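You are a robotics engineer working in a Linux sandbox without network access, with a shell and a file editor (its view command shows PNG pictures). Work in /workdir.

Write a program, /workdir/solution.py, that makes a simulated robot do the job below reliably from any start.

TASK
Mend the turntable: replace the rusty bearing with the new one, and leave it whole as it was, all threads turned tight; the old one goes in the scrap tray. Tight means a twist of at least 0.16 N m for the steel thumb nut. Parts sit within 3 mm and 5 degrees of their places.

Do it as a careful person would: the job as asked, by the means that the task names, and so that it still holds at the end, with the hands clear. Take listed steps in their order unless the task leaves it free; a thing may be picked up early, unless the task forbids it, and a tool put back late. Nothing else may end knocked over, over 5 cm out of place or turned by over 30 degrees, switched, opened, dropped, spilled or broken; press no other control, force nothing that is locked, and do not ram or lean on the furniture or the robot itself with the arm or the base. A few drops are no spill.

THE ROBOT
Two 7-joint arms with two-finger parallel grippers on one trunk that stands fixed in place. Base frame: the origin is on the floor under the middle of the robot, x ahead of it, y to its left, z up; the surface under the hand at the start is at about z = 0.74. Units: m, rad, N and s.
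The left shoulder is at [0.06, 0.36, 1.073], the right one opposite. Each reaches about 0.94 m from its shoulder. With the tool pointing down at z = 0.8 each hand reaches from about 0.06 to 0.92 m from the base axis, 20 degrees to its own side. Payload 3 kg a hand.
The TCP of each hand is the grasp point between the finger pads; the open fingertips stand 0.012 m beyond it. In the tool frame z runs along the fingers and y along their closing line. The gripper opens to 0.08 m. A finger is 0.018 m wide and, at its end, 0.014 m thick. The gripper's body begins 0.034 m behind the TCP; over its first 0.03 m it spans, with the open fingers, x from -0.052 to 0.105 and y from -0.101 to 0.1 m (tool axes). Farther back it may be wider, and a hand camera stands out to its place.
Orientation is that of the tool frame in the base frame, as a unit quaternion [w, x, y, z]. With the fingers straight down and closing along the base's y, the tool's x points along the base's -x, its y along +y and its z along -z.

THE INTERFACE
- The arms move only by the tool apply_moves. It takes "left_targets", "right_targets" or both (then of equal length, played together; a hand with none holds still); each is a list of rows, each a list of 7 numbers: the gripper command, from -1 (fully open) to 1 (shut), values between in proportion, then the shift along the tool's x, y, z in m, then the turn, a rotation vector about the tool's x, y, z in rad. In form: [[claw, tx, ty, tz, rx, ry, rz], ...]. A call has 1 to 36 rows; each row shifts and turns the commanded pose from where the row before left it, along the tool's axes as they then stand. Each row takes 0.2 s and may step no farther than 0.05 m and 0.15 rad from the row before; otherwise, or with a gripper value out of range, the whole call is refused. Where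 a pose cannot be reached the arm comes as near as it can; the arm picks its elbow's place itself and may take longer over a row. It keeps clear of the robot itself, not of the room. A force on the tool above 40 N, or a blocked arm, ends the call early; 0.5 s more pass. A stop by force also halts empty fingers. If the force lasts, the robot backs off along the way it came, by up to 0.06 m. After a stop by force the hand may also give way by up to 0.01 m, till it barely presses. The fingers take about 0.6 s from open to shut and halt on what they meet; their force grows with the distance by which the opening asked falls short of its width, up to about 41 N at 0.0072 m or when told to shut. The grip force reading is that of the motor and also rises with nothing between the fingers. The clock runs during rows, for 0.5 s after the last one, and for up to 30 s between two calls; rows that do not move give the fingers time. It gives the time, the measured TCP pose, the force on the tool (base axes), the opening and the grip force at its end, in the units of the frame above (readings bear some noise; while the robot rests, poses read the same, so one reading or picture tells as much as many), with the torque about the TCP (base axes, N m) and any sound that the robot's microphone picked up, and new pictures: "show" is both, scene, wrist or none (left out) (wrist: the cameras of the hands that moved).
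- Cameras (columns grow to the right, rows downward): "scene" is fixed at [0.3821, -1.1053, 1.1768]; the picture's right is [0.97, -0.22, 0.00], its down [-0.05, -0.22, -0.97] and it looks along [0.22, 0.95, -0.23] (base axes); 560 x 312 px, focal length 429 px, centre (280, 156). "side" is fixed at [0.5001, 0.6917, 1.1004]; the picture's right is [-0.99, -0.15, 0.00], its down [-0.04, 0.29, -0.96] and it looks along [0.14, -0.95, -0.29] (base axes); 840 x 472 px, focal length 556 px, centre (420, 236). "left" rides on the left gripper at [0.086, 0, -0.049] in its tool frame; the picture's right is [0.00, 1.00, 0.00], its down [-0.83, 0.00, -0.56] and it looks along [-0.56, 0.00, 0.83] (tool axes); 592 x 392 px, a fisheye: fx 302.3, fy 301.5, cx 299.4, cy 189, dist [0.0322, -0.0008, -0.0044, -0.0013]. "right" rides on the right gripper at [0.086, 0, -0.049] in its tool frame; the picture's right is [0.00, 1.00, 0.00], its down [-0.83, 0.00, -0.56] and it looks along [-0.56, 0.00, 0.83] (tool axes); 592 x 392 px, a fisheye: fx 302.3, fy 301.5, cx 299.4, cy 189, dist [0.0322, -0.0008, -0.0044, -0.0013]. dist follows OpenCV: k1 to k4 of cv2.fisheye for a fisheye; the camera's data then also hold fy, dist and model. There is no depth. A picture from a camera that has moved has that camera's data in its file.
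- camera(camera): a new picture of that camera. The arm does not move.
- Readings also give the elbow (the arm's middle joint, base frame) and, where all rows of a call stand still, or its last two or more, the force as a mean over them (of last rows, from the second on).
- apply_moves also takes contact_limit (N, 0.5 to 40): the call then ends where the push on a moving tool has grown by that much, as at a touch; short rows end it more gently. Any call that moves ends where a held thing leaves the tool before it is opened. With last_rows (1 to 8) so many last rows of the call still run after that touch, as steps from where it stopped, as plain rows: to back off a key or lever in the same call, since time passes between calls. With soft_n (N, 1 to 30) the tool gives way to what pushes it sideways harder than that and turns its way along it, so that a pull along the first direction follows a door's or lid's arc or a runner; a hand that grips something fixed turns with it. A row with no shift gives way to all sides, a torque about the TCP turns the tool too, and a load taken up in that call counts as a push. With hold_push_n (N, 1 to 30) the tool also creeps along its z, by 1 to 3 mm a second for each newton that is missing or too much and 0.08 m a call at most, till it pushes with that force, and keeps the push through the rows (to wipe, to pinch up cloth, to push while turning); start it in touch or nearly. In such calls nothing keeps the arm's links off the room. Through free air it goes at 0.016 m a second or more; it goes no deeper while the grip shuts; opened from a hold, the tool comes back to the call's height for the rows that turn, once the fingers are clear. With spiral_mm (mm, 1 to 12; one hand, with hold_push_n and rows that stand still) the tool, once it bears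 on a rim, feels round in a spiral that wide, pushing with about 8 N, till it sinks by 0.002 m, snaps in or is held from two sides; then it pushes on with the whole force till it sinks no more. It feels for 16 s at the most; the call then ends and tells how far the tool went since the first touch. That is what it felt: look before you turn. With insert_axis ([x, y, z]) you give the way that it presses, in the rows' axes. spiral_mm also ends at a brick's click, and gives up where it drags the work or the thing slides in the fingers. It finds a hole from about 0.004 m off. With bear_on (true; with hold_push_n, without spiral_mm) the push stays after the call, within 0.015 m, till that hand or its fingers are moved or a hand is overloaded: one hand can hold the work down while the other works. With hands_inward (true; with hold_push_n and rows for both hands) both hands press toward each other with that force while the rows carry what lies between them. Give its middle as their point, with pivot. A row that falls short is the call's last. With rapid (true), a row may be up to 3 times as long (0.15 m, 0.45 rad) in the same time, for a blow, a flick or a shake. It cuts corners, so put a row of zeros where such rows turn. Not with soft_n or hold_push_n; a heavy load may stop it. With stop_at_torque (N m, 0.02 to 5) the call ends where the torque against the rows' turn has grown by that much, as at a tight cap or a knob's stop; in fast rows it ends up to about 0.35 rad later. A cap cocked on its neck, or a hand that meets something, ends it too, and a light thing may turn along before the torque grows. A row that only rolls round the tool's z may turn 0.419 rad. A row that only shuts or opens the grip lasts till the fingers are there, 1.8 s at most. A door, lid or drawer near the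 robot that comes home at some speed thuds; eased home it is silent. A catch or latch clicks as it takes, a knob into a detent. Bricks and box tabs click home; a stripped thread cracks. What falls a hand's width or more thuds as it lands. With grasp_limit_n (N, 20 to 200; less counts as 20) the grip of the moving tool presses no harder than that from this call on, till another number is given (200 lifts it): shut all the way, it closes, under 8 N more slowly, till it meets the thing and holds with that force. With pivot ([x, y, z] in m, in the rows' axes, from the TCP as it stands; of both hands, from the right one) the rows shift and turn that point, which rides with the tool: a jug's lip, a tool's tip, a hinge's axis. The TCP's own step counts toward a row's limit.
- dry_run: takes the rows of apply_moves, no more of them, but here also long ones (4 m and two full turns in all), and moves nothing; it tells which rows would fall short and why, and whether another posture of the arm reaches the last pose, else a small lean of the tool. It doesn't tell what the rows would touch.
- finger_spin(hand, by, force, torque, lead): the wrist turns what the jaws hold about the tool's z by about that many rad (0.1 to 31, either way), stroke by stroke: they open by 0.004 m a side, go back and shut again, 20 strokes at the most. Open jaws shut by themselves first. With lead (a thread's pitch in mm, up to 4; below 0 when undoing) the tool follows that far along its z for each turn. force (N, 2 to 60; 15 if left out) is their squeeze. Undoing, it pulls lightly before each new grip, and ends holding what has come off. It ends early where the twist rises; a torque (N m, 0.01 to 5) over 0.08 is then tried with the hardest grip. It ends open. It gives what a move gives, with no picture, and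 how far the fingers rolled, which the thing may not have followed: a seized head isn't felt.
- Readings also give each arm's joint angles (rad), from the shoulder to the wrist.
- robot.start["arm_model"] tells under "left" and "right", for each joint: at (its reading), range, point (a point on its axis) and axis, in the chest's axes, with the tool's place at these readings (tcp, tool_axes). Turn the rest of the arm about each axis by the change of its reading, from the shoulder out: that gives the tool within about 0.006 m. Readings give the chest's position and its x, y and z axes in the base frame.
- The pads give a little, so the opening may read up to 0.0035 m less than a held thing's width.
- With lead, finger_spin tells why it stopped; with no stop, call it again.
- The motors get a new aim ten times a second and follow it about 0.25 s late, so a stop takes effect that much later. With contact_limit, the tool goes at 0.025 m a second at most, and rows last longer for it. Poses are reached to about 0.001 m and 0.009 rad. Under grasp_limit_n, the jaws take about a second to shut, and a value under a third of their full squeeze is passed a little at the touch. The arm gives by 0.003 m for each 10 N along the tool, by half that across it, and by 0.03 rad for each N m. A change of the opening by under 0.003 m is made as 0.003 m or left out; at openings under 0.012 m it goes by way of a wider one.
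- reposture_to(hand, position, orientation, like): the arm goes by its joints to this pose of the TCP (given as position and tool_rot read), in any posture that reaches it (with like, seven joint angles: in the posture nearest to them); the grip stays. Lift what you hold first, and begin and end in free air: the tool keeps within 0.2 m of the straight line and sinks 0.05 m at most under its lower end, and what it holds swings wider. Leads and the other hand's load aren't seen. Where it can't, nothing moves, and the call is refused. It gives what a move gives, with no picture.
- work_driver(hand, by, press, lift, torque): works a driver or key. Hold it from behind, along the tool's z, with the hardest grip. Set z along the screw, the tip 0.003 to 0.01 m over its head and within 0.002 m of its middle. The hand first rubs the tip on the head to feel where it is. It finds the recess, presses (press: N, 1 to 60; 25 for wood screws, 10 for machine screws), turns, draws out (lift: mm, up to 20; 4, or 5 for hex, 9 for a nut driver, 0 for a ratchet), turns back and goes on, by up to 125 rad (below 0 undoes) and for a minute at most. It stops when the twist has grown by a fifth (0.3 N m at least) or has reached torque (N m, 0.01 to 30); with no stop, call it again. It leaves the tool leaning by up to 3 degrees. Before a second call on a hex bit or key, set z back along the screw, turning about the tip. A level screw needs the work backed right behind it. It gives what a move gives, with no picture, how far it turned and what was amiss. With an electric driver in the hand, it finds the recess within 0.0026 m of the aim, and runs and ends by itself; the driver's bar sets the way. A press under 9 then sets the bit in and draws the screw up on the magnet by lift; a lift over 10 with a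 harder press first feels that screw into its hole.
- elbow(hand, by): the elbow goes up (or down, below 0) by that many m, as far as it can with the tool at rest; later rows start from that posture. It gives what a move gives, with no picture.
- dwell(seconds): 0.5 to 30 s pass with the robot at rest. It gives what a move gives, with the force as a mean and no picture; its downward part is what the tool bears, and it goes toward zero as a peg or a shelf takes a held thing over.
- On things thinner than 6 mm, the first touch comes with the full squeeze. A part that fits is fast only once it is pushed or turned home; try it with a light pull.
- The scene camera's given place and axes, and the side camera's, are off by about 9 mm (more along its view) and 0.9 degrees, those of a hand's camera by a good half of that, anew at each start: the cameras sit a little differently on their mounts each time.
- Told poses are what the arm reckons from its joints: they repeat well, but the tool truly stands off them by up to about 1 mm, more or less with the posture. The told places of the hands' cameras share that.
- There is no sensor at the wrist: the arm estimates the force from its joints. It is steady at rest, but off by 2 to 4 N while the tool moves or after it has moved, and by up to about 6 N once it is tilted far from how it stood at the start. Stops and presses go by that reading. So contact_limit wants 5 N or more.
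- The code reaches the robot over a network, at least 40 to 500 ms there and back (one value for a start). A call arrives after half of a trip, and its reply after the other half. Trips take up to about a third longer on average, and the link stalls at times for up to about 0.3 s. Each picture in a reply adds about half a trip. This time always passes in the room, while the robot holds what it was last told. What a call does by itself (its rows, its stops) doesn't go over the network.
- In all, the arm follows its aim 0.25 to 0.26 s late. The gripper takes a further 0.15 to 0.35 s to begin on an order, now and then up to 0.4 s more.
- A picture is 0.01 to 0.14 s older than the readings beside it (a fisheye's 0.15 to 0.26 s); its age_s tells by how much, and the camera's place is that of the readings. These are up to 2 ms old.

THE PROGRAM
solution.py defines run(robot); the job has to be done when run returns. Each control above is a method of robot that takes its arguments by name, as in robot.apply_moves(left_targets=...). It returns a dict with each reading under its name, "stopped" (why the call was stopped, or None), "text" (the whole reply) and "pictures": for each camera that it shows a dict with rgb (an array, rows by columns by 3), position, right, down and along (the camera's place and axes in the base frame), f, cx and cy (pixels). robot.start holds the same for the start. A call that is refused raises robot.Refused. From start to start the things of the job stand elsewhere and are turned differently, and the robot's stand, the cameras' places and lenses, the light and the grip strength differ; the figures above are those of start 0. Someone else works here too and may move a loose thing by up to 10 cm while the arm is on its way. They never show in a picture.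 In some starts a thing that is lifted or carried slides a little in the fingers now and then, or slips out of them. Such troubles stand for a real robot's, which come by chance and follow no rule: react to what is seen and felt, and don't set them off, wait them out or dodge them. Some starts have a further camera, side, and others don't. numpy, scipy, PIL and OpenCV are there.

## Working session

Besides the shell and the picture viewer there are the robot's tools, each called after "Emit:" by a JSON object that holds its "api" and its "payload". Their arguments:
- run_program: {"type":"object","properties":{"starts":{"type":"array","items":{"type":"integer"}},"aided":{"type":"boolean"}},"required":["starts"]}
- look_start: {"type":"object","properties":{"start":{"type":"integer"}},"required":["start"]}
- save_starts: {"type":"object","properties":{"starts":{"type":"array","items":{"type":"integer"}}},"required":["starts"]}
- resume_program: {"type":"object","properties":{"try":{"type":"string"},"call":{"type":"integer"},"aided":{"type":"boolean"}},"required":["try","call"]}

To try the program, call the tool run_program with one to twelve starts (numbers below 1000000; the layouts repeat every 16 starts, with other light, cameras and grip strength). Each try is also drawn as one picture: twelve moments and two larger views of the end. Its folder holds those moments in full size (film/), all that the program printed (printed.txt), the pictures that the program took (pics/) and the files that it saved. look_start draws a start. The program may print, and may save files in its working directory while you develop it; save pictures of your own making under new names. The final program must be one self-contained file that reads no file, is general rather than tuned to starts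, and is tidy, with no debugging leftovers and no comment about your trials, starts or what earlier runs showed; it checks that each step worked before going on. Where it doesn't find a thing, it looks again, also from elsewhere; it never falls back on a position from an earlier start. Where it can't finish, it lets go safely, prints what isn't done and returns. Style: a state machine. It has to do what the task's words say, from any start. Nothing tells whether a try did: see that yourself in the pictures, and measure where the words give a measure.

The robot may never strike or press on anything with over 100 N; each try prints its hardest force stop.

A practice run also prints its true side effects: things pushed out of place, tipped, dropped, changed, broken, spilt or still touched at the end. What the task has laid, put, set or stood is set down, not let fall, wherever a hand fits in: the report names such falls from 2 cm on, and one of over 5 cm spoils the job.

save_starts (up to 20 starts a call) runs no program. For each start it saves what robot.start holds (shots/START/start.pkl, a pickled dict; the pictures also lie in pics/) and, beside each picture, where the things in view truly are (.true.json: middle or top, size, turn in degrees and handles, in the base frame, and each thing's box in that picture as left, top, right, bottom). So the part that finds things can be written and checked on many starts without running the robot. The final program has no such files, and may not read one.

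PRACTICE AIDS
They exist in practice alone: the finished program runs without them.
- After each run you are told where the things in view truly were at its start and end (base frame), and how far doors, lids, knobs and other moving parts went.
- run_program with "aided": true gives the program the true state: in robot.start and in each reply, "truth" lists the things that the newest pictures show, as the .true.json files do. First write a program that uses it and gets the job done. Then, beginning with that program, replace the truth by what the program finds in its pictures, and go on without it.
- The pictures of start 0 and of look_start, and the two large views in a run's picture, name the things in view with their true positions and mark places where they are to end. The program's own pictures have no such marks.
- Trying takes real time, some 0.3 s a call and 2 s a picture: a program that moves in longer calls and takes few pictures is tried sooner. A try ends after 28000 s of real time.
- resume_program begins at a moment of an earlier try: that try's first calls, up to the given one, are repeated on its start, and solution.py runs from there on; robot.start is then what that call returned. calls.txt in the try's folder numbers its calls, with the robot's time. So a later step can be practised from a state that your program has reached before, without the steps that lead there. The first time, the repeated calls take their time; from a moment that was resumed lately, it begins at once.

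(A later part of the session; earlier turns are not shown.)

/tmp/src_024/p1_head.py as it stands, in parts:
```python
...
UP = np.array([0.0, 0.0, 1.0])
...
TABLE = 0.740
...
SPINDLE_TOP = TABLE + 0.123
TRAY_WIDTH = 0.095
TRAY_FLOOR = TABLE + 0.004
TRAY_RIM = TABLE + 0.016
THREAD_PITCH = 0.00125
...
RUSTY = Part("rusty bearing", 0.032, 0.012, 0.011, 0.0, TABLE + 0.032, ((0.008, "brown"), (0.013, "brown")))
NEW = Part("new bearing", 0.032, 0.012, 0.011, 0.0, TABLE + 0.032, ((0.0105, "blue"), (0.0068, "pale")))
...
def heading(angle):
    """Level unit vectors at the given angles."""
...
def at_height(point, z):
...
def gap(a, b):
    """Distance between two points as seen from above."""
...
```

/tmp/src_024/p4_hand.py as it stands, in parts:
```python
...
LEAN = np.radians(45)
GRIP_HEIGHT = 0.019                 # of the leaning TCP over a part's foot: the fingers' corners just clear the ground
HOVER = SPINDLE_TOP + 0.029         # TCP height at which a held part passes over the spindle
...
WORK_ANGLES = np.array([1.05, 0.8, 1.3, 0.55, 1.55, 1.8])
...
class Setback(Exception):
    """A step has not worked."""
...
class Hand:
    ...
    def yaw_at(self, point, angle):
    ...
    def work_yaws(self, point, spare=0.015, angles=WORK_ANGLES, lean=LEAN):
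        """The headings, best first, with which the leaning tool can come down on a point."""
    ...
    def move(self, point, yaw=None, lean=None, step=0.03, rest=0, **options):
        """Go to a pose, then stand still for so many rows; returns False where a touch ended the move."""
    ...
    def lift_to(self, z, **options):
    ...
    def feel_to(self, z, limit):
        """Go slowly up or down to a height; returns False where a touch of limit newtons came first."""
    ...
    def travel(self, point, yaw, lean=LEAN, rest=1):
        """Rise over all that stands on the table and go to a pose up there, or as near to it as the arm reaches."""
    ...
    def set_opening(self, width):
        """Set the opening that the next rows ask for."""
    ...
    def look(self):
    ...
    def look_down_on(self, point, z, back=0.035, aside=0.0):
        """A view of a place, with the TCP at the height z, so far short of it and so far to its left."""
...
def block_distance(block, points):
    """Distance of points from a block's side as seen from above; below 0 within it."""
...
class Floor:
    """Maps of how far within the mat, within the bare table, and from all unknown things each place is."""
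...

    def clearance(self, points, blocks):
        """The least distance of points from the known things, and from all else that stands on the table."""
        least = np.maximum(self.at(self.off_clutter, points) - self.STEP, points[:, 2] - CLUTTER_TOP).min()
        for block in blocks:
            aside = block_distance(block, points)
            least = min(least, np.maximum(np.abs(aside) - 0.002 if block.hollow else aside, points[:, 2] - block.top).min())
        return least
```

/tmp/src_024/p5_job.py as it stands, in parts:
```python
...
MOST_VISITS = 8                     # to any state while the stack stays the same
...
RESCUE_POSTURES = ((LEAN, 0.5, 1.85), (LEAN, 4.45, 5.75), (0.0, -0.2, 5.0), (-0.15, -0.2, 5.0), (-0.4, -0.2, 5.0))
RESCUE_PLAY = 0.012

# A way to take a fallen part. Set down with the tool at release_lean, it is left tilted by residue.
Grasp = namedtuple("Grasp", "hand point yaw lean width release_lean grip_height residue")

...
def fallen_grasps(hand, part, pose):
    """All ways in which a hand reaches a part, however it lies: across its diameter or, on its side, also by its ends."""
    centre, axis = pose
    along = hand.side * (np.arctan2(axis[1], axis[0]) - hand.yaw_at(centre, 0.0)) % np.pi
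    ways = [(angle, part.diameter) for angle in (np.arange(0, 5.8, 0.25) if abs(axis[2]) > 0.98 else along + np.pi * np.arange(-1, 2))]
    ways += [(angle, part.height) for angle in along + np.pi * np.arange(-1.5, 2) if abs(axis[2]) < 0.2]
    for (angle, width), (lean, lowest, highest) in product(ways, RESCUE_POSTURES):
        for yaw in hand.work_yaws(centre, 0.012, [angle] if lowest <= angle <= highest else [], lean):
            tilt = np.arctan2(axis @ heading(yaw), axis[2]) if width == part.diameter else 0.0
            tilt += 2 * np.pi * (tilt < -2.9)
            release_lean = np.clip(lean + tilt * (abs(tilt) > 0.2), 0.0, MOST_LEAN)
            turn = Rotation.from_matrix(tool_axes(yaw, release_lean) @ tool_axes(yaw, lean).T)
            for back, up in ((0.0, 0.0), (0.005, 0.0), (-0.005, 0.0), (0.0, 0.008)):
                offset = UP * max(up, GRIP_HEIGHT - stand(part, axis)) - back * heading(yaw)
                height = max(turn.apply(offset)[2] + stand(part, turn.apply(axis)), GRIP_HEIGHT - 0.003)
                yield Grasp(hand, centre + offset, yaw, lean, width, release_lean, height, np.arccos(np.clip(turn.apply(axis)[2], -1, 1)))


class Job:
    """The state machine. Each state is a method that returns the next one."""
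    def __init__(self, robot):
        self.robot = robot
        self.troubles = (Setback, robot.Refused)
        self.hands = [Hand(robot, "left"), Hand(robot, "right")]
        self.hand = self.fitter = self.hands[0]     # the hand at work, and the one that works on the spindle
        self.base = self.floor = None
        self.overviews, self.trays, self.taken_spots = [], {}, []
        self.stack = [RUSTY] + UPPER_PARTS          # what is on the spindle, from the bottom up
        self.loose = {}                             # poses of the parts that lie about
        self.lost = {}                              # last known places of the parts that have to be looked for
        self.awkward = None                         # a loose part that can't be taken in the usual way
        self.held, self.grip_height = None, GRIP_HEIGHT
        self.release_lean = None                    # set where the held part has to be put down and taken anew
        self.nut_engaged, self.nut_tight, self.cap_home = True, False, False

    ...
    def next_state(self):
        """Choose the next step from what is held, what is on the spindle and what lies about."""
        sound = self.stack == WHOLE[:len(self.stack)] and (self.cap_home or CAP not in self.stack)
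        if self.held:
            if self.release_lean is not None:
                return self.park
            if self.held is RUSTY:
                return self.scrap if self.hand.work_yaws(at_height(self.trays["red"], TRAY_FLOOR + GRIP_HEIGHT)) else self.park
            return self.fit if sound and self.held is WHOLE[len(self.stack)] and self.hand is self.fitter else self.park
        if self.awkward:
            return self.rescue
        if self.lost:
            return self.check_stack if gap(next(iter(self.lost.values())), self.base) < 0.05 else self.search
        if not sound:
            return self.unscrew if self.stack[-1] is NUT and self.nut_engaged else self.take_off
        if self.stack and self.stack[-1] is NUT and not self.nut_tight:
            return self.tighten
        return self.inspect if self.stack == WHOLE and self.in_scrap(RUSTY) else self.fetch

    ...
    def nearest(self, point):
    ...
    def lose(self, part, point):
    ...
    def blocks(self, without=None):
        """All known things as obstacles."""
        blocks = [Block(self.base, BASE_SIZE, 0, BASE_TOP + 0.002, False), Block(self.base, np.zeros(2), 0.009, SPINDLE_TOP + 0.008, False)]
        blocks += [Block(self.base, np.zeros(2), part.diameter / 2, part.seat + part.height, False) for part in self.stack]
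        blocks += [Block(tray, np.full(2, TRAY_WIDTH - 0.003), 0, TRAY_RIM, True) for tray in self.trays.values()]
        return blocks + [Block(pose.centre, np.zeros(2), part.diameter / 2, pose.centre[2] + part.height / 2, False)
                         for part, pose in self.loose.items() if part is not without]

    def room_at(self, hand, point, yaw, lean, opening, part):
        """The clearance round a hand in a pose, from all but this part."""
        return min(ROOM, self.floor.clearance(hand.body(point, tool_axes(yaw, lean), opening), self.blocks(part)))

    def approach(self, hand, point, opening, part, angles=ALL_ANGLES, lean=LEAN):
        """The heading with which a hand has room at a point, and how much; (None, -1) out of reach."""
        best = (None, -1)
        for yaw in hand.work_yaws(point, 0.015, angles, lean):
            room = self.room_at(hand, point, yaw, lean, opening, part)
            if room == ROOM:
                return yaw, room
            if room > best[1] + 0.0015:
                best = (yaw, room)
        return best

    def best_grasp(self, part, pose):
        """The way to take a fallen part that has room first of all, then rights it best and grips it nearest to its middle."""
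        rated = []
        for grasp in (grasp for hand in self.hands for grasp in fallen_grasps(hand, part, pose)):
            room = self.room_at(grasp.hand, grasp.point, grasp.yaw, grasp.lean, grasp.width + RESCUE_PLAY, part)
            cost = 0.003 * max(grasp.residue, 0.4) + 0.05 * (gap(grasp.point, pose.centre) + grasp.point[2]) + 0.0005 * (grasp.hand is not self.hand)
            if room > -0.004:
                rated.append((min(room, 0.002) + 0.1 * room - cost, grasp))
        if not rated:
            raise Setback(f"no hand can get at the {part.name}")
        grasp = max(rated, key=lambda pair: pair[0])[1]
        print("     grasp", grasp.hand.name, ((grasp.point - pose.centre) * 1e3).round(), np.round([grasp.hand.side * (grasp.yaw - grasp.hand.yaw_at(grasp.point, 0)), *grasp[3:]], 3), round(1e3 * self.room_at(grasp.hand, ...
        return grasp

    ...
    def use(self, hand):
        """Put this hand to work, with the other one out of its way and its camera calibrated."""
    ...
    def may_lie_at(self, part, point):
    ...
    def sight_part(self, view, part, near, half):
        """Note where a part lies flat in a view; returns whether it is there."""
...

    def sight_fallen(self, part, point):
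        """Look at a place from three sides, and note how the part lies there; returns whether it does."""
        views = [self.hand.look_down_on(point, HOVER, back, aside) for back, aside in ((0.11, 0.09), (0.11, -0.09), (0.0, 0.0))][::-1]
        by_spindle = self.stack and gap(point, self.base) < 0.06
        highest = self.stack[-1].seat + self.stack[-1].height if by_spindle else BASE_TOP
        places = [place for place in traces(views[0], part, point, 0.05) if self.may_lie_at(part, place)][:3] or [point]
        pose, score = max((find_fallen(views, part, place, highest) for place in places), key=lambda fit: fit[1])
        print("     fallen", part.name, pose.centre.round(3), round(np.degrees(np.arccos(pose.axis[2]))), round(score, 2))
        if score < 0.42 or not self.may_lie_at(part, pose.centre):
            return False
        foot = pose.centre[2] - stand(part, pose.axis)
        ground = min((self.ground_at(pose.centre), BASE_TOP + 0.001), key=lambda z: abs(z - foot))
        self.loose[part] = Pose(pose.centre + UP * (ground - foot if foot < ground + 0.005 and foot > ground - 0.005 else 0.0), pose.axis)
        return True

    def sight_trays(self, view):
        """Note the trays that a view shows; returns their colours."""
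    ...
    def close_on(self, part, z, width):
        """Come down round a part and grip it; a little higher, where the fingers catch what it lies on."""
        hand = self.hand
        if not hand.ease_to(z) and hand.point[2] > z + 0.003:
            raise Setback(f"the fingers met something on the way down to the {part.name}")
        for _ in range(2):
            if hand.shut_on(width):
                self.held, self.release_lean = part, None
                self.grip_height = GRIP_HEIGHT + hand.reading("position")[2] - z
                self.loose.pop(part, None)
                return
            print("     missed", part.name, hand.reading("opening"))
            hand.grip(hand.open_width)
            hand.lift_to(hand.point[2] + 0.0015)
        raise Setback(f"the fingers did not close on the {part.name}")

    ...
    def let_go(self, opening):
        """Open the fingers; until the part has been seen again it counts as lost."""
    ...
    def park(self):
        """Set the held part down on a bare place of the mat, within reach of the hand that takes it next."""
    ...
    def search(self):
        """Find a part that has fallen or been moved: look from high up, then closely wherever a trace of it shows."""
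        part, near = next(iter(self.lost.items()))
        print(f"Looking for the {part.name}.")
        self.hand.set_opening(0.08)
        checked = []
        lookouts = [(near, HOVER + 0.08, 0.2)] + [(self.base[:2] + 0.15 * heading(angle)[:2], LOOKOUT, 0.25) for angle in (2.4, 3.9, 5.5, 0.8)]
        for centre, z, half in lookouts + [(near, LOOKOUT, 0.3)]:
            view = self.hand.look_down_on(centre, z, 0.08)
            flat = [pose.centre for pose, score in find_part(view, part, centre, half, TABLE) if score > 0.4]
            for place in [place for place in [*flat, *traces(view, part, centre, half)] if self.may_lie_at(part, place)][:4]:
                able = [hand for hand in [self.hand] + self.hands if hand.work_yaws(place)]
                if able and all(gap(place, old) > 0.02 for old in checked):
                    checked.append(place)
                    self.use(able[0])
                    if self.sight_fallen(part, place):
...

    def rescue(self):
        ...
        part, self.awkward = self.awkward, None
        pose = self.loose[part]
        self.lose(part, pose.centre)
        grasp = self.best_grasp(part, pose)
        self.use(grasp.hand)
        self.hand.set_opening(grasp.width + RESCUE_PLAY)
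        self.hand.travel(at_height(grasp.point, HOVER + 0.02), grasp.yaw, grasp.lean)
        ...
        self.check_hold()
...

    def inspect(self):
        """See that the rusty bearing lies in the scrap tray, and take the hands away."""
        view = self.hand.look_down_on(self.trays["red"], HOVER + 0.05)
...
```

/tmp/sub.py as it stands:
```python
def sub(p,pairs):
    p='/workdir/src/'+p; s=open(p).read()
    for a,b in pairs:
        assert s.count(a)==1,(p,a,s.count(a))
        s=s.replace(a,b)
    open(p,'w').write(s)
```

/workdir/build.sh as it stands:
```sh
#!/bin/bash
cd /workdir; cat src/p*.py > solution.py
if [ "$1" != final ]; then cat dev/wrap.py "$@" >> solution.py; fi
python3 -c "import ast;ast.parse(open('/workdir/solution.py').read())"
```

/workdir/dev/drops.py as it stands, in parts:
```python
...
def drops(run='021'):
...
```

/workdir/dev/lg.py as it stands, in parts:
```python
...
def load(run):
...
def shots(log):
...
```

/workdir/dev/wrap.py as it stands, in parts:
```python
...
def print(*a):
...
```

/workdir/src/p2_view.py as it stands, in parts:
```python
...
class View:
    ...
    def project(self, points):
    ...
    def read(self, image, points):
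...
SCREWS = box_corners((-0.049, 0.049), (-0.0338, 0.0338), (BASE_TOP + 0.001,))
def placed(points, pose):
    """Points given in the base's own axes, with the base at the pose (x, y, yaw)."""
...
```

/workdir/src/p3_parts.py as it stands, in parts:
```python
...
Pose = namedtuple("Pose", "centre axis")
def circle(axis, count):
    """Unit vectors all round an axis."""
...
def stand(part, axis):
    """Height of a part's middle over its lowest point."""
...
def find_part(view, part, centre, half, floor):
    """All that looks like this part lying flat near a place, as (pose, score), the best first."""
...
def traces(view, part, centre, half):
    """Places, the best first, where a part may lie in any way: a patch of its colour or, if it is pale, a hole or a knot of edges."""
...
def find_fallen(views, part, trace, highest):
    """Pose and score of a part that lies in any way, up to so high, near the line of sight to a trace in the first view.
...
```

View /workdir/v/a.png

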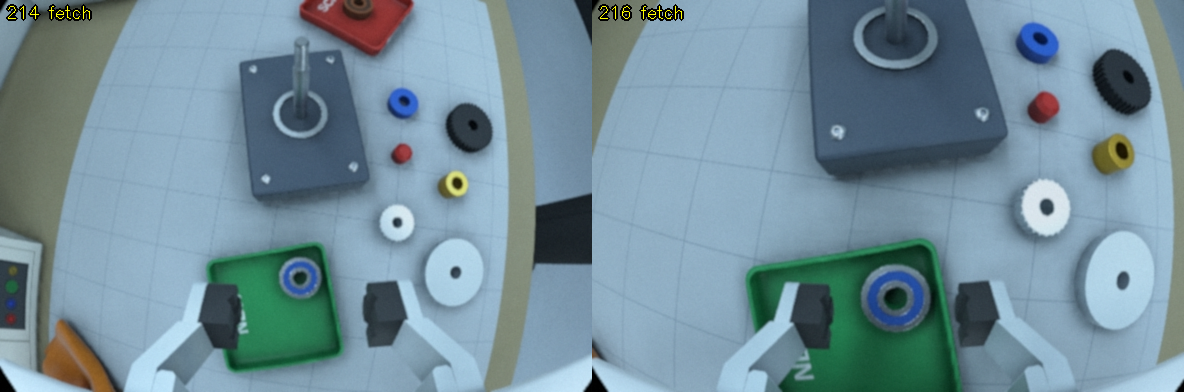

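```bash
cd /workdir && python3 - <<'EOF'
exec(open('/tmp/sub.py').read())
sub('p4_hand.py',[
('''            aside = block_distance(block, points)
            least = min(least, np.maximum(np.abs(aside) - 0.002 if block.hollow else aside, points[:, 2] - block.top).min())
''','''            outside, over = block_distance(block, points), points[:, 2] - block.top
            sides = [outside, -outside - TRAY_WALL] if block.hollow else [outside]
            least = min(least, max(np.maximum(side, over).min() for side in sides))
'''),
])
sub('p1_head.py',[("TRAY_WIDTH = 0.095\n","TRAY_WIDTH = 0.095\nTRAY_WALL = 0.003\n")])
sub('p5_job.py',[
("np.full(2, TRAY_WIDTH - 0.003), 0, TRAY_RIM, True) for tray","np.full(2, TRAY_WIDTH), 0, TRAY_RIM, True) for tray"),
("""        self.awkward = None                         # a loose part that can't be taken in the usual way
""","""        self.awkward = None                         # a loose part that can't be taken in the usual way
        self.hemmed_in = None                       # a part that the fingers don't get round
"""),
("""        if self.awkward:
            return self.rescue
""","""        if self.hemmed_in in self.loose:
            return self.drag
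        if self.awkward:
            return self.rescue
"""),
("""        if not rated:
            raise Setback(f"no hand can get at the {part.name}")
""","""        if not rated:
            self.hemmed_in = part
            raise Setback(f"no hand can get at the {part.name}")
"""),
("""            raise Setback(f"the fingers met something on the way down to the {part.name}")
""","""            self.hemmed_in = None if part in self.stack else part
            raise Setback(f"the fingers met something on the way down to the {part.name}")
"""),
("""        pose = self.loose[part]
        self.lose(part, pose.centre)
        grasp = self.best_grasp(part, pose)
""","""        grasp = self.best_grasp(part, self.loose[part])
        self.lose(part, self.loose[part].centre)
"""),
('''    def inspect(self):
''','''    def drag(self):
        """Draw a hemmed-in part toward the open, with the shut fingers on its top."""
        part, self.hemmed_in, self.awkward = self.hemmed_in, None, None
        centre, axis = self.loose[part]
        self.lose(part, centre)
        way = max(circle(UP, 24), key=lambda way: sum(self.room_round(part, centre + way * each) for each in (0.005, 0.02)))
        point = centre + 0.1 * part.diameter * way + UP * (stand(part, axis) + 0.012)
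        self.use(self.nearest(centre))
        hand = self.hand
        yaw, room = self.approach(hand, point, 0.0, part, WORK_ANGLES, 0.0)
        print("     drag", way.round(2), room)
        if room < -0.002:
            raise Setback(f"no hand can touch the {part.name}")
        hand.set_opening(0)
        hand.travel(at_height(point, HOVER), yaw, 0.0)
        hand.feel_to(point[2] - 0.005, 6)
        hand.move(hand.point + 0.02 * way, step=0.002)
        hand.lift_to(HOVER)
        return self.next_state()

    def inspect(self):
'''),
('''    def approach(self, hand''','''    def room_round(self, part, point):
        """The clearance round a point, from all but this part."""
        return self.floor.clearance(point[None], self.blocks(part))

    def approach(self, hand'''),
('''    def sight_fallen(self, part, point):''','''    def leads(self, view, part, centre, half):
        """Places where a view shows a trace of a part, the best first; those in line with a screw or the spindle come last."""
        marks = view.project(np.vstack([placed(SCREWS, self.base), at_height(self.base, SPINDLE_TOP)]))
        places = [place for place in traces(view, part, centre, half) if self.may_lie_at(part, place)]
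        return sorted(places, key=lambda place: np.linalg.norm(marks - view.project(place), axis=1).min() < 15)

    def sight_fallen(self, part, point):'''),
('''        places = [place for place in traces(views[0], part, point, 0.05) if self.may_lie_at(part, place)][:3] or [point]
        pose, score = max((find_fallen(views, part, place, highest) for place in places), key=lambda fit: fit[1])
''','''        fits = [find_fallen(views, part, place, highest) for place in self.leads(views[0], part, point, 0.05)[:3] or [point]]
        pose, score = max(fits, key=lambda fit: fit[1])
        room = self.room_round(part, pose.centre)
'''),
("        if score < 0.42 or not self.may_lie_at(part, pose.centre):\n","        if score < (0.36 if room > 0.03 else 0.43) or room < 0.001 or not self.may_lie_at(part, pose.centre):\n"),
('''            flat = [pose.centre for pose, score in find_part(view, part, centre, half, TABLE) if score > 0.4]
            for place in [place for place in [*flat, *traces(view, part, centre, half)] if self.may_lie_at(part, place)][:4]:
''','''            flat = [pose.centre for pose, score in find_part(view, part, centre, half, TABLE) if score > 0.4 and self.may_lie_at(part, pose.centre)]
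            for place in (flat + self.leads(view, part, centre, half))[:4]:
'''),
])
EOF
grep -n "self.awkward\|hemmed" src/p5_job.py
cat > dev/e13.py <<'EOF'

def PREPARE(job):
    plain=job.survey
    def survey():
        plain()
        hand=job.hand; tray=job.trays['green']; rng=np.random.default_rng(int(abs(job.hands[0].point.sum())*1e6)%100000)
        hand=job.nearest(tray); job.use(hand)
        view=hand.look_down_on(tray,HOVER); job.sight_trays(view); tray=job.trays['green']; job.sight_part(view,NEW,tray,0.03)
        c=job.loose[NEW].centre; goal=at_height(tray,c[2])+heading(tray[2]+np.pi/4+rng.integers(4)*np.pi/2)*rng.uniform(0.03,0.04)
        hand.set_opening(0); hand.travel(at_height(c,HOVER),hand.yaw_at(c,1.05),0.0); hand.feel_to(c[2]+0.013,6)
        hand.move(at_height(goal,hand.point[2]),step=0.002); hand.lift_to(HOVER); hand.look()
        print('pushed from',c.round(3),'to',goal.round(3),'truly',REC.truth[NEW.name]['centre'],REC.truth['spares tray']['centre'],tray.round(3))
        job.lose(NEW,goal); job.loose[RUSTY]=Pose(at_height(job.trays['red'],0.75),UP); blocks=job.blocks; stack=job.stack; job.stack=[]
        def full(without=None):
            job.stack=stack; b=blocks(without); job.stack=[]; return b
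        job.blocks=full
        return job.next_state()
    job.survey=survey
    def fit():
        print('HELD',job.held.name); job.hand.look(); job.release_lean=LEAN; job.park()
    job.fit=fit
    plain2=job.sight_fallen
    def sight_fallen(part,point):
        r=plain2(part,point); t=REC.truth[part.name]; print('        truly',t['centre'],t['tilt'],REC.truth['spares tray']['centre']); return r
    job.sight_fallen=sight_fallen
MAXCALLS=150
EOF
./build.sh dev/e13.py
```

```text
62:        self.awkward = None                         # a loose part that can't be taken in the usual way
63:        self.hemmed_in = None                       # a part that the fingers don't get round
88:        if self.hemmed_in in self.loose:
90:        if self.awkward:
149:            self.hemmed_in = part
322:            self.hemmed_in = None if part in self.stack else part
539:            self.awkward = part
551:                self.awkward = part
618:                            self.awkward = part
624:        """Pick up a part that lies tilted, on top of something or hemmed in, so that it can be set down flat."""
625:        part, self.awkward = self.awkward, None
640:        """Draw a hemmed-in part toward the open, with the shut fingers on its top."""
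641:        part, self.hemmed_in, self.awkward = self.hemmed_in, None, None
```

Emit:
{"api": "run_program", "payload": {"starts": [2,5,9,12], "aided": true}}

```text
start 2: the program ran to its end; ended at 97 s after 49 calls; force stops 0; side effects: none; picture: runs/025_start2/film.png
truly, at the start (base frame, m): turntable base middle [0.738, 0.047, 0.802], turned -84.0 degrees; new bearing middle [0.713, 0.243, 0.75], turned -113.0 degrees; black index disc middle [0.738, 0.047, 0.791], turned -84.0 degrees; brass sleeve middle [0.738, 0.047, 0.807], turned -84.0 degrees; white platter middle [0.738, 0.047, 0.822], turned -84.0 degrees; blue collar middle [0.738, 0.047, 0.833], turned -84.0 degrees; steel thumb nut middle [0.738, 0.047, 0.847], turned -84.0 degrees; red dust cap middle [0.738, 0.047, 0.863], turned -84.0 degrees; rusty bearing middle [0.738, 0.047, 0.778], turned -84.0 degrees; turn scrap top [0.671, -0.107, 0.744], turned -117.0 degrees; folded teal t-shirt middle [0.605, -0.314, 0.771], turned -89.0 degrees; spares tray middle [0.713, 0.243, 0.748], turned -113.0 degrees; folded teal t-shirt middle [0.615, -0.31, 0.75], turned -91.0 degrees; trophy middle [0.765, -0.24, 0.766], turned -90.0 degrees; scrap tray middle [0.671, -0.107, 0.748], turned -117.0 degrees; cube care case middle [0.63, 0.45, 0.752], turned -90.0 degrees
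truly, at the end (base frame, m): turntable base middle [0.738, 0.047, 0.802], turned -84.0 degrees; new bearing middle [0.649, 0.048, 0.746], turned -131.0 degrees; black index disc middle [0.738, 0.047, 0.791], turned -84.0 degrees; brass sleeve middle [0.738, 0.047, 0.807], turned -84.0 degrees; white platter middle [0.738, 0.047, 0.822], turned -84.0 degrees; blue collar middle [0.738, 0.047, 0.833], turned -84.0 degrees; steel thumb nut middle [0.738, 0.047, 0.847], turned -84.0 degrees; red dust cap middle [0.738, 0.047, 0.863], turned -84.0 degrees; rusty bearing middle [0.738, 0.047, 0.778], turned -84.0 degrees; turn scrap top [0.671, -0.107, 0.744], turned -117.0 degrees; scrap tray middle [0.671, -0.107, 0.748], turned -117.0 degrees; spares tray middle [0.714, 0.243, 0.748], turned -113.0 degrees; trophy middle [0.765, -0.24, 0.766], turned -90.0 degrees; medal middle [0.835, -0.24, 0.749], turned -86.0 degrees; folded teal t-shirt middle [0.615, -0.31, 0.75], turned -91.0 degrees; folded teal t-shirt middle [0.605, -0.314, 0.771], turned -89.0 degrees
#27 t=60 pushed from [0.712 0.242 0.75 ] to [0.722 0.212 0.75 ] truly [0.713, 0.241, 0.75] [0.714, 0.243, 0.748] [0.711 0.243 1.134]
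#27 t=60 Looking for the new bearing.
#43 t=87 HELD new bearing

start 5: the program ran to its end; ended at 136 s after 65 calls; force stops 0; side effects: none; picture: runs/025_start5/film.png
truly, at the start (base frame, m): turntable base middle [0.62, -0.016, 0.802], turned -46.0 degrees; new bearing middle [0.681, 0.151, 0.75], turned -110.0 degrees; black index disc middle [0.62, -0.016, 0.791], turned -46.0 degrees; brass sleeve middle [0.62, -0.016, 0.807], turned -46.0 degrees; white platter middle [0.62, -0.016, 0.822], turned -46.0 degrees; blue collar middle [0.62, -0.016, 0.833], turned -46.0 degrees; steel thumb nut middle [0.62, -0.016, 0.847], turned -46.0 degrees; red dust cap middle [0.62, -0.016, 0.863], turned -46.0 degrees; rusty bearing middle [0.62, -0.016, 0.778], turned -46.0 degrees; turn scrap top [0.658, -0.178, 0.744], turned -75.0 degrees; folded teal t-shirt middle [0.505, -0.415, 0.771], turned -89.0 degrees; trophy middle [0.665, -0.34, 0.766], turned -90.0 degrees; folded teal t-shirt middle [0.515, -0.411, 0.75], turned -91.0 degrees; spares tray middle [0.681, 0.151, 0.748], turned -110.0 degrees; medal middle [0.735, -0.34, 0.749], turned -86.0 degrees; orange cloth middle [0.761, 0.286, 0.755], its own corners [[0.729, 0.386, 0.741], [0.763, 0.311, 0.741], [0.838, 0.224, 0.741], [0.808, 0.324, 0.742]], 27% lying open
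truly, at the end (base frame, m): turntable base middle [0.62, -0.016, 0.802], turned -46.0 degrees; new bearing middle [0.541, -0.076, 0.746], turned -119.0 degrees; black index disc middle [0.62, -0.016, 0.791], turned -46.0 degrees; brass sleeve middle [0.62, -0.016, 0.807], turned -46.0 degrees; white platter middle [0.62, -0.016, 0.822], turned -46.0 degrees; blue collar middle [0.62, -0.016, 0.833], turned -46.0 degrees; steel thumb nut middle [0.62, -0.016, 0.847], turned -46.0 degrees; red dust cap middle [0.62, -0.016, 0.863], turned -46.0 degrees; rusty bearing middle [0.62, -0.016, 0.778], turned -46.0 degrees; turn scrap top [0.658, -0.178, 0.744], turned -75.0 degrees; scrap tray middle [0.658, -0.178, 0.748], turned -75.0 degrees; spares tray middle [0.682, 0.151, 0.748], turned -110.0 degrees; trophy middle [0.665, -0.34, 0.766], turned -90.0 degrees; medal middle [0.735, -0.34, 0.749], turned -86.0 degrees; folded teal t-shirt middle [0.515, -0.411, 0.75], turned -91.0 degrees; folded teal t-shirt middle [0.505, -0.415, 0.771], turned -89.0 degrees
#42 t=92 pushed from [0.68  0.151 0.75 ] to [0.709 0.164 0.75 ] truly [0.684, 0.153, 0.75] [0.682, 0.151, 0.748] [0.68  0.151 1.222]
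#42 t=92 Looking for the new bearing.
#59 t=126 HELD new bearing

start 9: the program ran to its end; ended at 133 s after 65 calls; force stops 0; side effects: none; picture: runs/025_start9/film.png
truly, at the start (base frame, m): turntable base middle [0.543, -0.043, 0.802], turned -90.0 degrees; new bearing middle [0.521, 0.151, 0.75], turned -103.0 degrees; black index disc middle [0.543, -0.043, 0.791], turned -90.0 degrees; brass sleeve middle [0.543, -0.043, 0.807], turned -90.0 degrees; white platter middle [0.543, -0.043, 0.822], turned -90.0 degrees; blue collar middle [0.543, -0.043, 0.833], turned -90.0 degrees; steel thumb nut middle [0.543, -0.043, 0.847], turned -90.0 degrees; red dust cap middle [0.543, -0.043, 0.863], turned -90.0 degrees; rusty bearing middle [0.543, -0.043, 0.778], turned -90.0 degrees; turn scrap top [0.532, -0.167, 0.744], turned -91.0 degrees; spares tray middle [0.521, 0.151, 0.748], turned -103.0 degrees; trophy middle [0.615, -0.34, 0.766], turned -90.0 degrees; medal middle [0.685, -0.34, 0.749], turned -86.0 degrees; cube care case middle [0.48, 0.35, 0.752], turned -90.0 degrees; scrap tray middle [0.532, -0.167, 0.748], turned -91.0 degrees; gift box middle [0.665, -0.45, 0.76], turned -90.0 degrees
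truly, at the end (base frame, m): turntable base middle [0.543, -0.043, 0.802], turned -90.0 degrees; new bearing middle [0.454, -0.025, 0.746], turned -124.0 degrees; black index disc middle [0.543, -0.043, 0.791], turned -90.0 degrees; brass sleeve middle [0.543, -0.043, 0.807], turned -90.0 degrees; white platter middle [0.543, -0.043, 0.822], turned -90.0 degrees; blue collar middle [0.543, -0.043, 0.833], turned -90.0 degrees; steel thumb nut middle [0.543, -0.043, 0.847], turned -90.0 degrees; red dust cap middle [0.543, -0.043, 0.863], turned -90.0 degrees; rusty bearing middle [0.543, -0.043, 0.778], turned -90.0 degrees; turn scrap top [0.532, -0.167, 0.744], turned -91.0 degrees; scrap tray middle [0.532, -0.167, 0.748], turned -91.0 degrees; spares tray middle [0.521, 0.15, 0.748], turned -103.0 degrees; red oil dropper middle [0.403, 0.5, 0.771], turned -90.0 degrees; trophy middle [0.615, -0.34, 0.766], turned -90.0 degrees; yellow tension key middle [0.455, 0.5, 0.763], turned -90.0 degrees; blue dropper cap middle [0.352, 0.5, 0.751], turned -90.0 degrees
#42 t=92 pushed from [0.52  0.149 0.75 ] to [0.55  0.168 0.75 ] truly [0.523, 0.152, 0.75] [0.521, 0.15, 0.748] [0.519 0.149 1.309]
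#42 t=92 Looking for the new bearing.
#59 t=124 HELD new bearing

start 12: the program ran to its end; ended at 82 s after 49 calls; force stops 0; side effects: none; picture: runs/025_start12/film.png
truly, at the start (base frame, m): turntable base middle [0.701, 0.004, 0.802], turned -73.0 degrees; new bearing middle [0.7, 0.158, 0.75], turned -69.0 degrees; black index disc middle [0.701, 0.004, 0.791], turned -73.0 degrees; brass sleeve middle [0.701, 0.004, 0.807], turned -73.0 degrees; white platter middle [0.701, 0.004, 0.822], turned -73.0 degrees; blue collar middle [0.701, 0.004, 0.833], turned -73.0 degrees; steel thumb nut middle [0.701, 0.004, 0.847], turned -73.0 degrees; red dust cap middle [0.701, 0.004, 0.863], turned -73.0 degrees; rusty bearing middle [0.701, 0.004, 0.778], turned -73.0 degrees; turn scrap top [0.661, -0.146, 0.744], turned -116.0 degrees; folded teal t-shirt middle [0.605, -0.365, 0.771], turned -89.0 degrees; folded teal t-shirt middle [0.615, -0.361, 0.75], turned -91.0 degrees; trophy middle [0.765, -0.29, 0.766], turned -90.0 degrees; scrap tray middle [0.661, -0.146, 0.748], turned -116.0 degrees; gift box middle [0.815, -0.4, 0.76], turned -90.0 degrees; medal middle [0.835, -0.29, 0.749], turned -86.0 degrees
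truly, at the end (base frame, m): turntable base middle [0.701, 0.004, 0.802], turned -73.0 degrees; new bearing middle [0.601, 0.024, 0.746], turned -98.0 degrees; black index disc middle [0.701, 0.004, 0.791], turned -73.0 degrees; brass sleeve middle [0.701, 0.004, 0.807], turned -73.0 degrees; white platter middle [0.701, 0.003, 0.822], turned -73.0 degrees; blue collar middle [0.701, 0.003, 0.833], turned -73.0 degrees; steel thumb nut middle [0.701, 0.004, 0.847], turned -73.0 degrees; red dust cap middle [0.701, 0.004, 0.863], turned -73.0 degrees; rusty bearing middle [0.701, 0.004, 0.778], turned -73.0 degrees; turn scrap top [0.661, -0.146, 0.744], turned -116.0 degrees; spares tray middle [0.701, 0.158, 0.748], turned -69.0 degrees; scrap tray middle [0.661, -0.146, 0.748], turned -116.0 degrees; trophy middle [0.765, -0.29, 0.766], turned -90.0 degrees; cube care case middle [0.63, 0.4, 0.752], turned -90.0 degrees; folded teal t-shirt middle [0.615, -0.361, 0.75], turned -91.0 degrees; folded teal t-shirt middle [0.605, -0.365, 0.771], turned -89.0 degrees
#27 t=52 pushed from [0.701 0.158 0.75 ] to [0.716 0.189 0.75 ] truly [0.701, 0.16, 0.75] [0.701, 0.158, 0.748] [0.701 0.158 0.349]
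#27 t=52 Looking for the new bearing.
#43 t=74 HELD new bearing
```

```bash
cd /workdir && python3 dev/show.py 025_start2 21 27 "new bearing" | cut -c1-220; python3 dev/show.py 025_start5 37 42 "new bearing" | cut -c1-220; python3 dev/show.py 025_start9 37 42 "new bearing" | cut -c1-220; ls runs/025_start2/film
```

```text
21 45 survey/look_down_on/travel/move/play l 15  [690.6 214.3 892. ] lean45.2 F [ 0.4  1.6 -0.4] op79.9 g0 
22 survey/look_down_on PIC [('new bearing', [0.713, 0.243, 0.75], 0)]
23 48 survey/travel/move/play l 7  [712.2 242.5 891.9] lean0.3 F [2.1 3.1 0.6] op0.0 g27 
24 54 survey/feel_to/lift_to/move/play l 26 {'contact_limit': 6} [713.1 242.5 767.8] lean0.1 F [1.6 0.8 2.4] op0.0 g26 stopped in row 26 (left hand): the force on the tool changed by as much as was asked; the 
25 58 survey/move/play l 17  [722.3 211.9 767.8] lean0.1 F [2.2 1.  2.5] op0.0 g27 
26 60 survey/lift_to/move/play l 5  [722.6 212.5 891.7] lean0.3 F [1.4 2.3 1.9] op0.0 g26 
27 survey PIC [('new bearing', [0.713, 0.241, 0.75], 0)]
37 survey/look_down_on PIC [('new bearing', [0.681, 0.151, 0.75], 0)]
38 80 survey/travel/move/play l 7  [680.6 150.5 892.2] lean0.4 F [ 0.9 -0.7 -1.7] op0.0 g32 
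39 86 survey/feel_to/lift_to/move/play l 26 {'contact_limit': 6} [680.9 149.5 768. ] lean0.3 F [ 1.  -1.6 -0.4] op0.0 g33 stopped in row 26 (left hand): the force on the tool changed by as much as was asked; the 
40 90 survey/move/play l 16  [708.3 164.6 768.4] lean0.3 F [-0.3 -2.4 -1.1] op0.0 g33 
41 92 survey/lift_to/move/play l 5  [708.3 164.3 891.9] lean0.3 F [ 1.  -2.7 -2.9] op0.0 g32 
42 survey PIC [('new bearing', [0.684, 0.153, 0.75], 0)]
37 survey/look_down_on PIC [('new bearing', [0.521, 0.151, 0.75], 0)]
38 80 survey/travel/move/play l 7  [520.1 148.9 891.3] lean0.3 F [1.4 1.3 0.8] op0.0 g26 
39 86 survey/feel_to/lift_to/move/play l 26 {'contact_limit': 6} [520.2 148.8 768.1] lean0.2 F [1.  0.9 2. ] op0.0 g27 stopped in row 26 (left hand): the force on the tool changed by as much as was asked; the 
40 90 survey/move/play l 18  [550.5 168.2 767.5] lean0.2 F [ 1.1 -1.3  1.1] op0.0 g27 
41 92 survey/lift_to/move/play l 5  [550.5 168.1 892.2] lean0.2 F [ 0.9  1.  -0.3] op0.0 g26 
42 survey PIC [('new bearing', [0.523, 0.152, 0.75], 0)]
00_0s.png
01_6s.png
02_19s.png
03_27s.png
04_40s.png
05_45s.png
06_60s.png
07_66s.png
08_80s.png
09_85s.png
10_97s.png
11_97s.png
```

```bash
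cd /workdir && sed -i 's/hand.move(hand.point + 0.02 \* way, step=0.002)/hand.move(hand.point + 0.02 * way, step=0.002, hold_push_n=6)/' src/p5_job.py && sed -i 's/hand.move(at_height(goal,hand.point\[2\]),step=0.002)/hand.move(at_height(goal,hand.point[2]),step=0.002,hold_push_n=6)/' dev/e13.py && ./build.sh dev/e13.py
```

```text
(no output)
```

Emit:
{"api": "run_program", "payload": {"starts": [2,12], "aided": true}}

```text
start 2: the program ran to its end; ended at 100 s after 50 calls; force stops 0; side effects: none; picture: runs/026_start2/film.png
truly, at the start (base frame, m): turntable base middle [0.738, 0.047, 0.802], turned -84.0 degrees; new bearing middle [0.713, 0.243, 0.75], turned -113.0 degrees; black index disc middle [0.738, 0.047, 0.791], turned -84.0 degrees; brass sleeve middle [0.738, 0.047, 0.807], turned -84.0 degrees; white platter middle [0.738, 0.047, 0.822], turned -84.0 degrees; blue collar middle [0.738, 0.047, 0.833], turned -84.0 degrees; steel thumb nut middle [0.738, 0.047, 0.847], turned -84.0 degrees; red dust cap middle [0.738, 0.047, 0.863], turned -84.0 degrees; rusty bearing middle [0.738, 0.047, 0.778], turned -84.0 degrees; turn scrap top [0.671, -0.107, 0.744], turned -117.0 degrees; folded teal t-shirt middle [0.605, -0.314, 0.771], turned -89.0 degrees; spares tray middle [0.713, 0.243, 0.748], turned -113.0 degrees; folded teal t-shirt middle [0.615, -0.31, 0.75], turned -91.0 degrees; trophy middle [0.765, -0.24, 0.766], turned -90.0 degrees; scrap tray middle [0.671, -0.107, 0.748], turned -117.0 degrees; cube care case middle [0.63, 0.45, 0.752], turned -90.0 degrees
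truly, at the end (base frame, m): turntable base middle [0.738, 0.047, 0.802], turned -84.0 degrees; new bearing middle [0.649, 0.048, 0.746], turned -101.0 degrees; black index disc middle [0.738, 0.047, 0.791], turned -84.0 degrees; brass sleeve middle [0.738, 0.047, 0.807], turned -84.0 degrees; white platter middle [0.738, 0.047, 0.822], turned -84.0 degrees; blue collar middle [0.738, 0.047, 0.833], turned -84.0 degrees; steel thumb nut middle [0.738, 0.047, 0.847], turned -84.0 degrees; red dust cap middle [0.738, 0.047, 0.863], turned -84.0 degrees; rusty bearing middle [0.738, 0.047, 0.778], turned -84.0 degrees; turn scrap top [0.671, -0.107, 0.744], turned -117.0 degrees; scrap tray middle [0.671, -0.107, 0.748], turned -117.0 degrees; spares tray middle [0.699, 0.239, 0.748], turned -113.0 degrees; trophy middle [0.765, -0.24, 0.766], turned -90.0 degrees; medal middle [0.835, -0.24, 0.749], turned -86.0 degrees; folded teal t-shirt middle [0.615, -0.31, 0.75], turned -91.0 degrees; folded teal t-shirt middle [0.605, -0.314, 0.771], turned -89.0 degrees
#27 t=60 pushed from [0.712 0.242 0.75 ] to [0.684 0.232 0.75 ] truly [0.686, 0.234, 0.75] [0.699, 0.239, 0.748] [0.713 0.243 1.134]
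#27 t=60 Looking for the new bearing.
#44 t=89 HELD new bearing

start 12: the program ran to its end; ended at 124 s after 71 calls; force stops 0; side effects: none; picture: runs/026_start12/film.png
truly, at the start (base frame, m): turntable base middle [0.701, 0.004, 0.802], turned -73.0 degrees; new bearing middle [0.7, 0.158, 0.75], turned -69.0 degrees; black index disc middle [0.701, 0.004, 0.791], turned -73.0 degrees; brass sleeve middle [0.701, 0.004, 0.807], turned -73.0 degrees; white platter middle [0.701, 0.004, 0.822], turned -73.0 degrees; blue collar middle [0.701, 0.004, 0.833], turned -73.0 degrees; steel thumb nut middle [0.701, 0.004, 0.847], turned -73.0 degrees; red dust cap middle [0.701, 0.004, 0.863], turned -73.0 degrees; rusty bearing middle [0.701, 0.004, 0.778], turned -73.0 degrees; turn scrap top [0.661, -0.146, 0.744], turned -116.0 degrees; folded teal t-shirt middle [0.605, -0.365, 0.771], turned -89.0 degrees; folded teal t-shirt middle [0.615, -0.361, 0.75], turned -91.0 degrees; trophy middle [0.765, -0.29, 0.766], turned -90.0 degrees; scrap tray middle [0.661, -0.146, 0.748], turned -116.0 degrees; gift box middle [0.815, -0.4, 0.76], turned -90.0 degrees; medal middle [0.835, -0.29, 0.749], turned -86.0 degrees
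truly, at the end (base frame, m): turntable base middle [0.701, 0.004, 0.802], turned -73.0 degrees; new bearing middle [0.602, 0.025, 0.746], turned 164.0 degrees; black index disc middle [0.701, 0.004, 0.791], turned -73.0 degrees; brass sleeve middle [0.701, 0.004, 0.807], turned -73.0 degrees; white platter middle [0.701, 0.004, 0.822], turned -73.0 degrees; blue collar middle [0.701, 0.004, 0.833], turned -73.0 degrees; steel thumb nut middle [0.701, 0.004, 0.847], turned -73.0 degrees; red dust cap middle [0.701, 0.004, 0.863], turned -73.0 degrees; rusty bearing middle [0.701, 0.004, 0.778], turned -73.0 degrees; turn scrap top [0.661, -0.146, 0.744], turned -116.0 degrees; spares tray middle [0.673, 0.172, 0.748], turned -69.0 degrees; scrap tray middle [0.661, -0.146, 0.748], turned -116.0 degrees; trophy middle [0.765, -0.29, 0.766], turned -90.0 degrees; cube care case middle [0.63, 0.4, 0.752], turned -90.0 degrees; folded teal t-shirt middle [0.615, -0.361, 0.75], turned -91.0 degrees; folded teal t-shirt middle [0.605, -0.365, 0.771], turned -89.0 degrees
#27 t=53 pushed from [0.7   0.158 0.75 ] to [0.668 0.174 0.75 ] truly [0.671, 0.173, 0.75] [0.673, 0.172, 0.748] [0.701 0.158 0.349]
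#27 t=53 Looking for the new bearing.
#48 t=94 Looking for the new bearing.
#65 t=116 HELD new bearing
```

```bash
cd /workdir && python3 - <<'EOF'
exec(open('/tmp/sub.py').read())
s=open('src/p5_job.py').read()
a=s.index("    def drag(self):"); b=s.index("    def inspect(self):")
open('src/p5_job.py','w').write(s[:a]+s[b:])
sub('p5_job.py',[
("        self.hemmed_in = None                       # a part that the fingers don't get round\n",""),
("        if self.hemmed_in in self.loose:\n            return self.drag\n",""),
("            self.hemmed_in = part\n",""),
("            self.hemmed_in = None if part in self.stack else part\n","            self.awkward = part if part in self.loose else None\n"),
("""        grasp = self.best_grasp(part, self.loose[part])
        self.lose(part, self.loose[part].centre)
""","""        pose = self.loose[part]
        self.lose(part, pose.centre)
        grasp = self.best_grasp(part, pose)
"""),
])
EOF
cat > /tmp/g1.py <<'EOF'
exec(open('/workdir/dev/drops.py').read())
log=load('024_start12'); j=log[215][2]['job']
class R: start=log[0][2]; Refused=Exception
job=Job(R); job.base=j['base']; job.trays=j['trays']; job.stack=[]
V=[sv(s,j['mount'][s['cam']]) for s in shots(log) if s['i'] and s['tag'].startswith('survey')]
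job.floor=Floor(V,job.base,job.blocks())
import builtins
def print(*a):
    global LAST; LAST=a
T=job.trays['green']
for u in (15,18,20,22,24,26,28):
    row=[]
    for v in (15,18,20,22,24,26,28):
        if v>u: break
        c=at_height(T,0.75)+heading(T[2])*u*-1e-3+heading(T[2]+np.pi/2)*v*-1e-3
        r0=job.approach(job.hands[0],c+UP*0.013,0.044,NEW)[1]
        try: job.best_grasp(NEW,Pose(c,UP)); r=LAST[-1]
        except Setback: r=-9
        row.append('%5.1f/%5.1f'%(r0*1e3,r))
    builtins.print(u,*row)
EOF
time python3 /tmp/g1.py
```

```text
15   0.6/  1.7
18   0.6/  1.8  -0.6/  0.6
20   0.6/  0.6  -0.7/  0.6  -2.7/  0.5
22   0.6/  0.6  -0.7/  0.6  -2.8/  0.5  -4.8/ -1.5
24   0.6/  0.6  -0.8/  0.6  -2.8/  0.4  -4.9/ -1.5  -4.8/ -3.4
26   0.6/  0.6  -0.8/  0.6  -2.9/ -1.0  -4.9/ -1.6  -7.0/ -2.0  -5.7/ -1.7
28  -2.4/  0.2  -0.9/ -1.4  -2.9/ -2.0  -5.0/ -2.9  -4.2/ -1.2  -5.3/ -0.0  -3.3/  0.4
real	0m14.312s
user	0m14.334s
sys	0m0.128s
```

```bash
cd /workdir && python3 - <<'EOF'
exec(open('/tmp/sub.py').read())
sub('p4_hand.py',[
('''    def clearance(self, points, blocks):
        """The least distance of points from the known things, and from all else that stands on the table."""
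''','''    def clearance(self, points, blocks, middle):
        """The least distance of a body's points from the known things, and from all else that stands on the table."""
'''),
('''            outside, over = block_distance(block, points), points[:, 2] - block.top
            sides = [outside, -outside - TRAY_WALL] if block.hollow else [outside]
            least = min(least, max(np.maximum(side, over).min() for side in sides))
''','''            aside = block_distance(block, points)
            if block.hollow and block_distance(block, middle) < 0:
                aside = -aside - TRAY_WALL
            least = min(least, np.maximum(aside, points[:, 2] - block.top).min())
'''),
])
sub('p5_job.py',[
("opening), self.blocks(part)))","opening), self.blocks(part), point))"),
("self.floor.clearance(point[None], self.blocks(part))","self.floor.clearance(point[None], self.blocks(part), point)"),
("RESCUE_PLAY = 0.012\n",""),
('"hand point yaw lean width release_lean grip_height residue"','"hand point yaw lean width play release_lean grip_height residue"'),
('''            for back, up in ((0.0, 0.0), (0.005, 0.0), (-0.005, 0.0), (0.0, 0.008)):
                offset = UP * max(up, GRIP_HEIGHT - stand(part, axis)) - back * heading(yaw)
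''','''            usual = GRIP_HEIGHT - stand(part, axis)
            for back, up, play in product((0.0, 0.005, -0.005), (max(usual, 0.0), max(usual + 0.004 * abs(lean), 0.008)), (0.012, 0.006)):
                offset = UP * up - back * heading(yaw)
'''),
("yield Grasp(hand, centre + offset, yaw, lean, width, release_lean","yield Grasp(hand, centre + offset, yaw, lean, width, play, release_lean"),
('''            room = self.room_at(grasp.hand, grasp.point, grasp.yaw, grasp.lean, grasp.width + RESCUE_PLAY, part)
            cost = 0.003 * max(grasp.residue, 0.4) + 0.05 * (gap(grasp.point, pose.centre) + grasp.point[2]) + 0.0005 * (grasp.hand is not self.hand)
''','''            room = self.room_at(grasp.hand, grasp.point, grasp.yaw, grasp.lean, grasp.width + grasp.play, part)
            cost = 0.003 * max(grasp.residue, 0.4) + 0.05 * (gap(grasp.point, pose.centre) + grasp.point[2])
            cost += 0.0005 * (grasp.hand is not self.hand) - 0.2 * grasp.play
'''),
("grasp.lean, grasp.width + RESCUE_PLAY, part), 1))","grasp.lean, grasp.width + grasp.play, part), 1))"),
("self.hand.set_opening(grasp.width + RESCUE_PLAY)","self.hand.set_opening(grasp.width + grasp.play)"),
])
EOF
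time python3 /tmp/g1.py
```

```text
15   0.6/  3.8
18   0.6/  3.8  -0.6/  2.5
20   0.6/  3.8  -0.7/  2.4  -2.7/  0.5
22   0.6/  3.8  -0.7/  2.4  -2.8/  0.5  -4.8/ -1.5
24   0.6/  3.8  -0.8/  3.0  -2.8/  0.4  -4.9/ -1.5  -4.8/ -1.6
26   0.6/  2.2  -0.8/  0.6  -2.9/  0.4  -4.9/ -1.6  -7.0/ -1.6  -5.7/ -1.6
28  -2.4/  0.2  -0.9/ -1.4  -2.9/ -0.8  -5.0/ -1.6  -7.0/ -1.6  -8.6/ -1.6  -8.6/ -2.7
real	0m31.590s
user	0m31.599s
sys	0m0.140s
```

```bash
cd /workdir && sed -e 's/^for u in.*/for u in (22,24,26,28):/' -e 's/for v in (15,18,20,22,24,26,28)/for v in (22,26)/' -e 's/        row.append/        builtins.print(u,v,LAST); row.append/' /tmp/g1.py > /tmp/g2.py && python3 /tmp/g2.py
```

```text
22 22 ('     grasp', 'left', array([ 2.,  5., 13.]), array([1.49, 0.79, 0.03, 0.01, 0.79, 0.02, 0.  ]), np.float64(-1.5))
22  -4.8/ -1.5
24 22 ('     grasp', 'left', array([ 2.,  5., 13.]), array([1.49, 0.79, 0.03, 0.01, 0.79, 0.02, 0.  ]), np.float64(-1.5))
24  -4.9/ -1.5
26 22 ('     grasp', 'left', array([ 2.,  5., 13.]), array([1.49, 0.79, 0.03, 0.01, 0.79, 0.02, 0.  ]), np.float64(-1.6))
26 26 ('     grasp', 'left', array([ 2.,  5., 16.]), array([1.49, 0.79, 0.03, 0.01, 0.79, 0.02, 0.  ]), np.float64(-1.6))
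26  -4.9/ -1.6  -5.7/ -1.6
28 22 ('     grasp', 'left', array([ 2.,  5., 13.]), array([1.49, 0.79, 0.03, 0.01, 0.79, 0.02, 0.  ]), np.float64(-1.6))
28 26 ('     grasp', 'left', array([ 2.,  5., 16.]), array([1.49, 0.79, 0.03, 0.01, 0.79, 0.02, 0.  ]), np.float64(-1.6))
28  -5.0/ -1.6  -8.6/ -1.6
```

```bash
cd /workdir && cat > dev/e13.py <<'EOF'

def PREPARE(job):
    plain=job.survey; rng=np.random.default_rng(int(abs(job.hands[0].point.sum())*1e6)%100000); n=[0]
    def survey():
        plain()
        job.loose[RUSTY]=Pose(at_height(job.trays['red'],0.75),UP); blocks=job.blocks; stack=job.stack; job.stack=[]
        def full(without=None):
            job.stack=stack; b=blocks(without); job.stack=[]; return b
        job.blocks=full
        return job.next_state()
    job.survey=survey
    def fit():
        n[0]+=1; hand=job.hand; tray=job.trays['green']; print('HELD',job.held.name)
        if n[0]>3: return
        u,v=rng.uniform(0.021,0.027,2)*rng.choice([-1,1],2); goal=at_height(tray,HOVER)+heading(tray[2])*u+heading(tray[2]+np.pi/2)*v
        hand.travel(goal,hand.work_yaws(goal)[0]); hand.lift_to(0.79); hand.feel_to(0.765,6); hand.lift_to(hand.point[2]+0.001); job.let_go(0.04); hand.lift_to(HOVER); print('put at',round(u,3),round(v,3))
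        return job.next_state()
    job.fit=fit
    plain2=job.sight_fallen
    def sight_fallen(part,point):
        r=plain2(part,point); t=REC.truth[part.name]; T=REC.truth['spares tray']; d=np.array(t['centre'])-T['centre']; a=np.radians(T['yaw'])
        print('        truly',t['centre'],t['tilt'],'in tray',round(d@heading(a),3),round(d@heading(a+np.pi/2),3)); return r
    job.sight_fallen=sight_fallen
MAXCALLS=260; MOST_VISITS=14
EOF
./build.sh dev/e13.py
```

```text
(no output)
```

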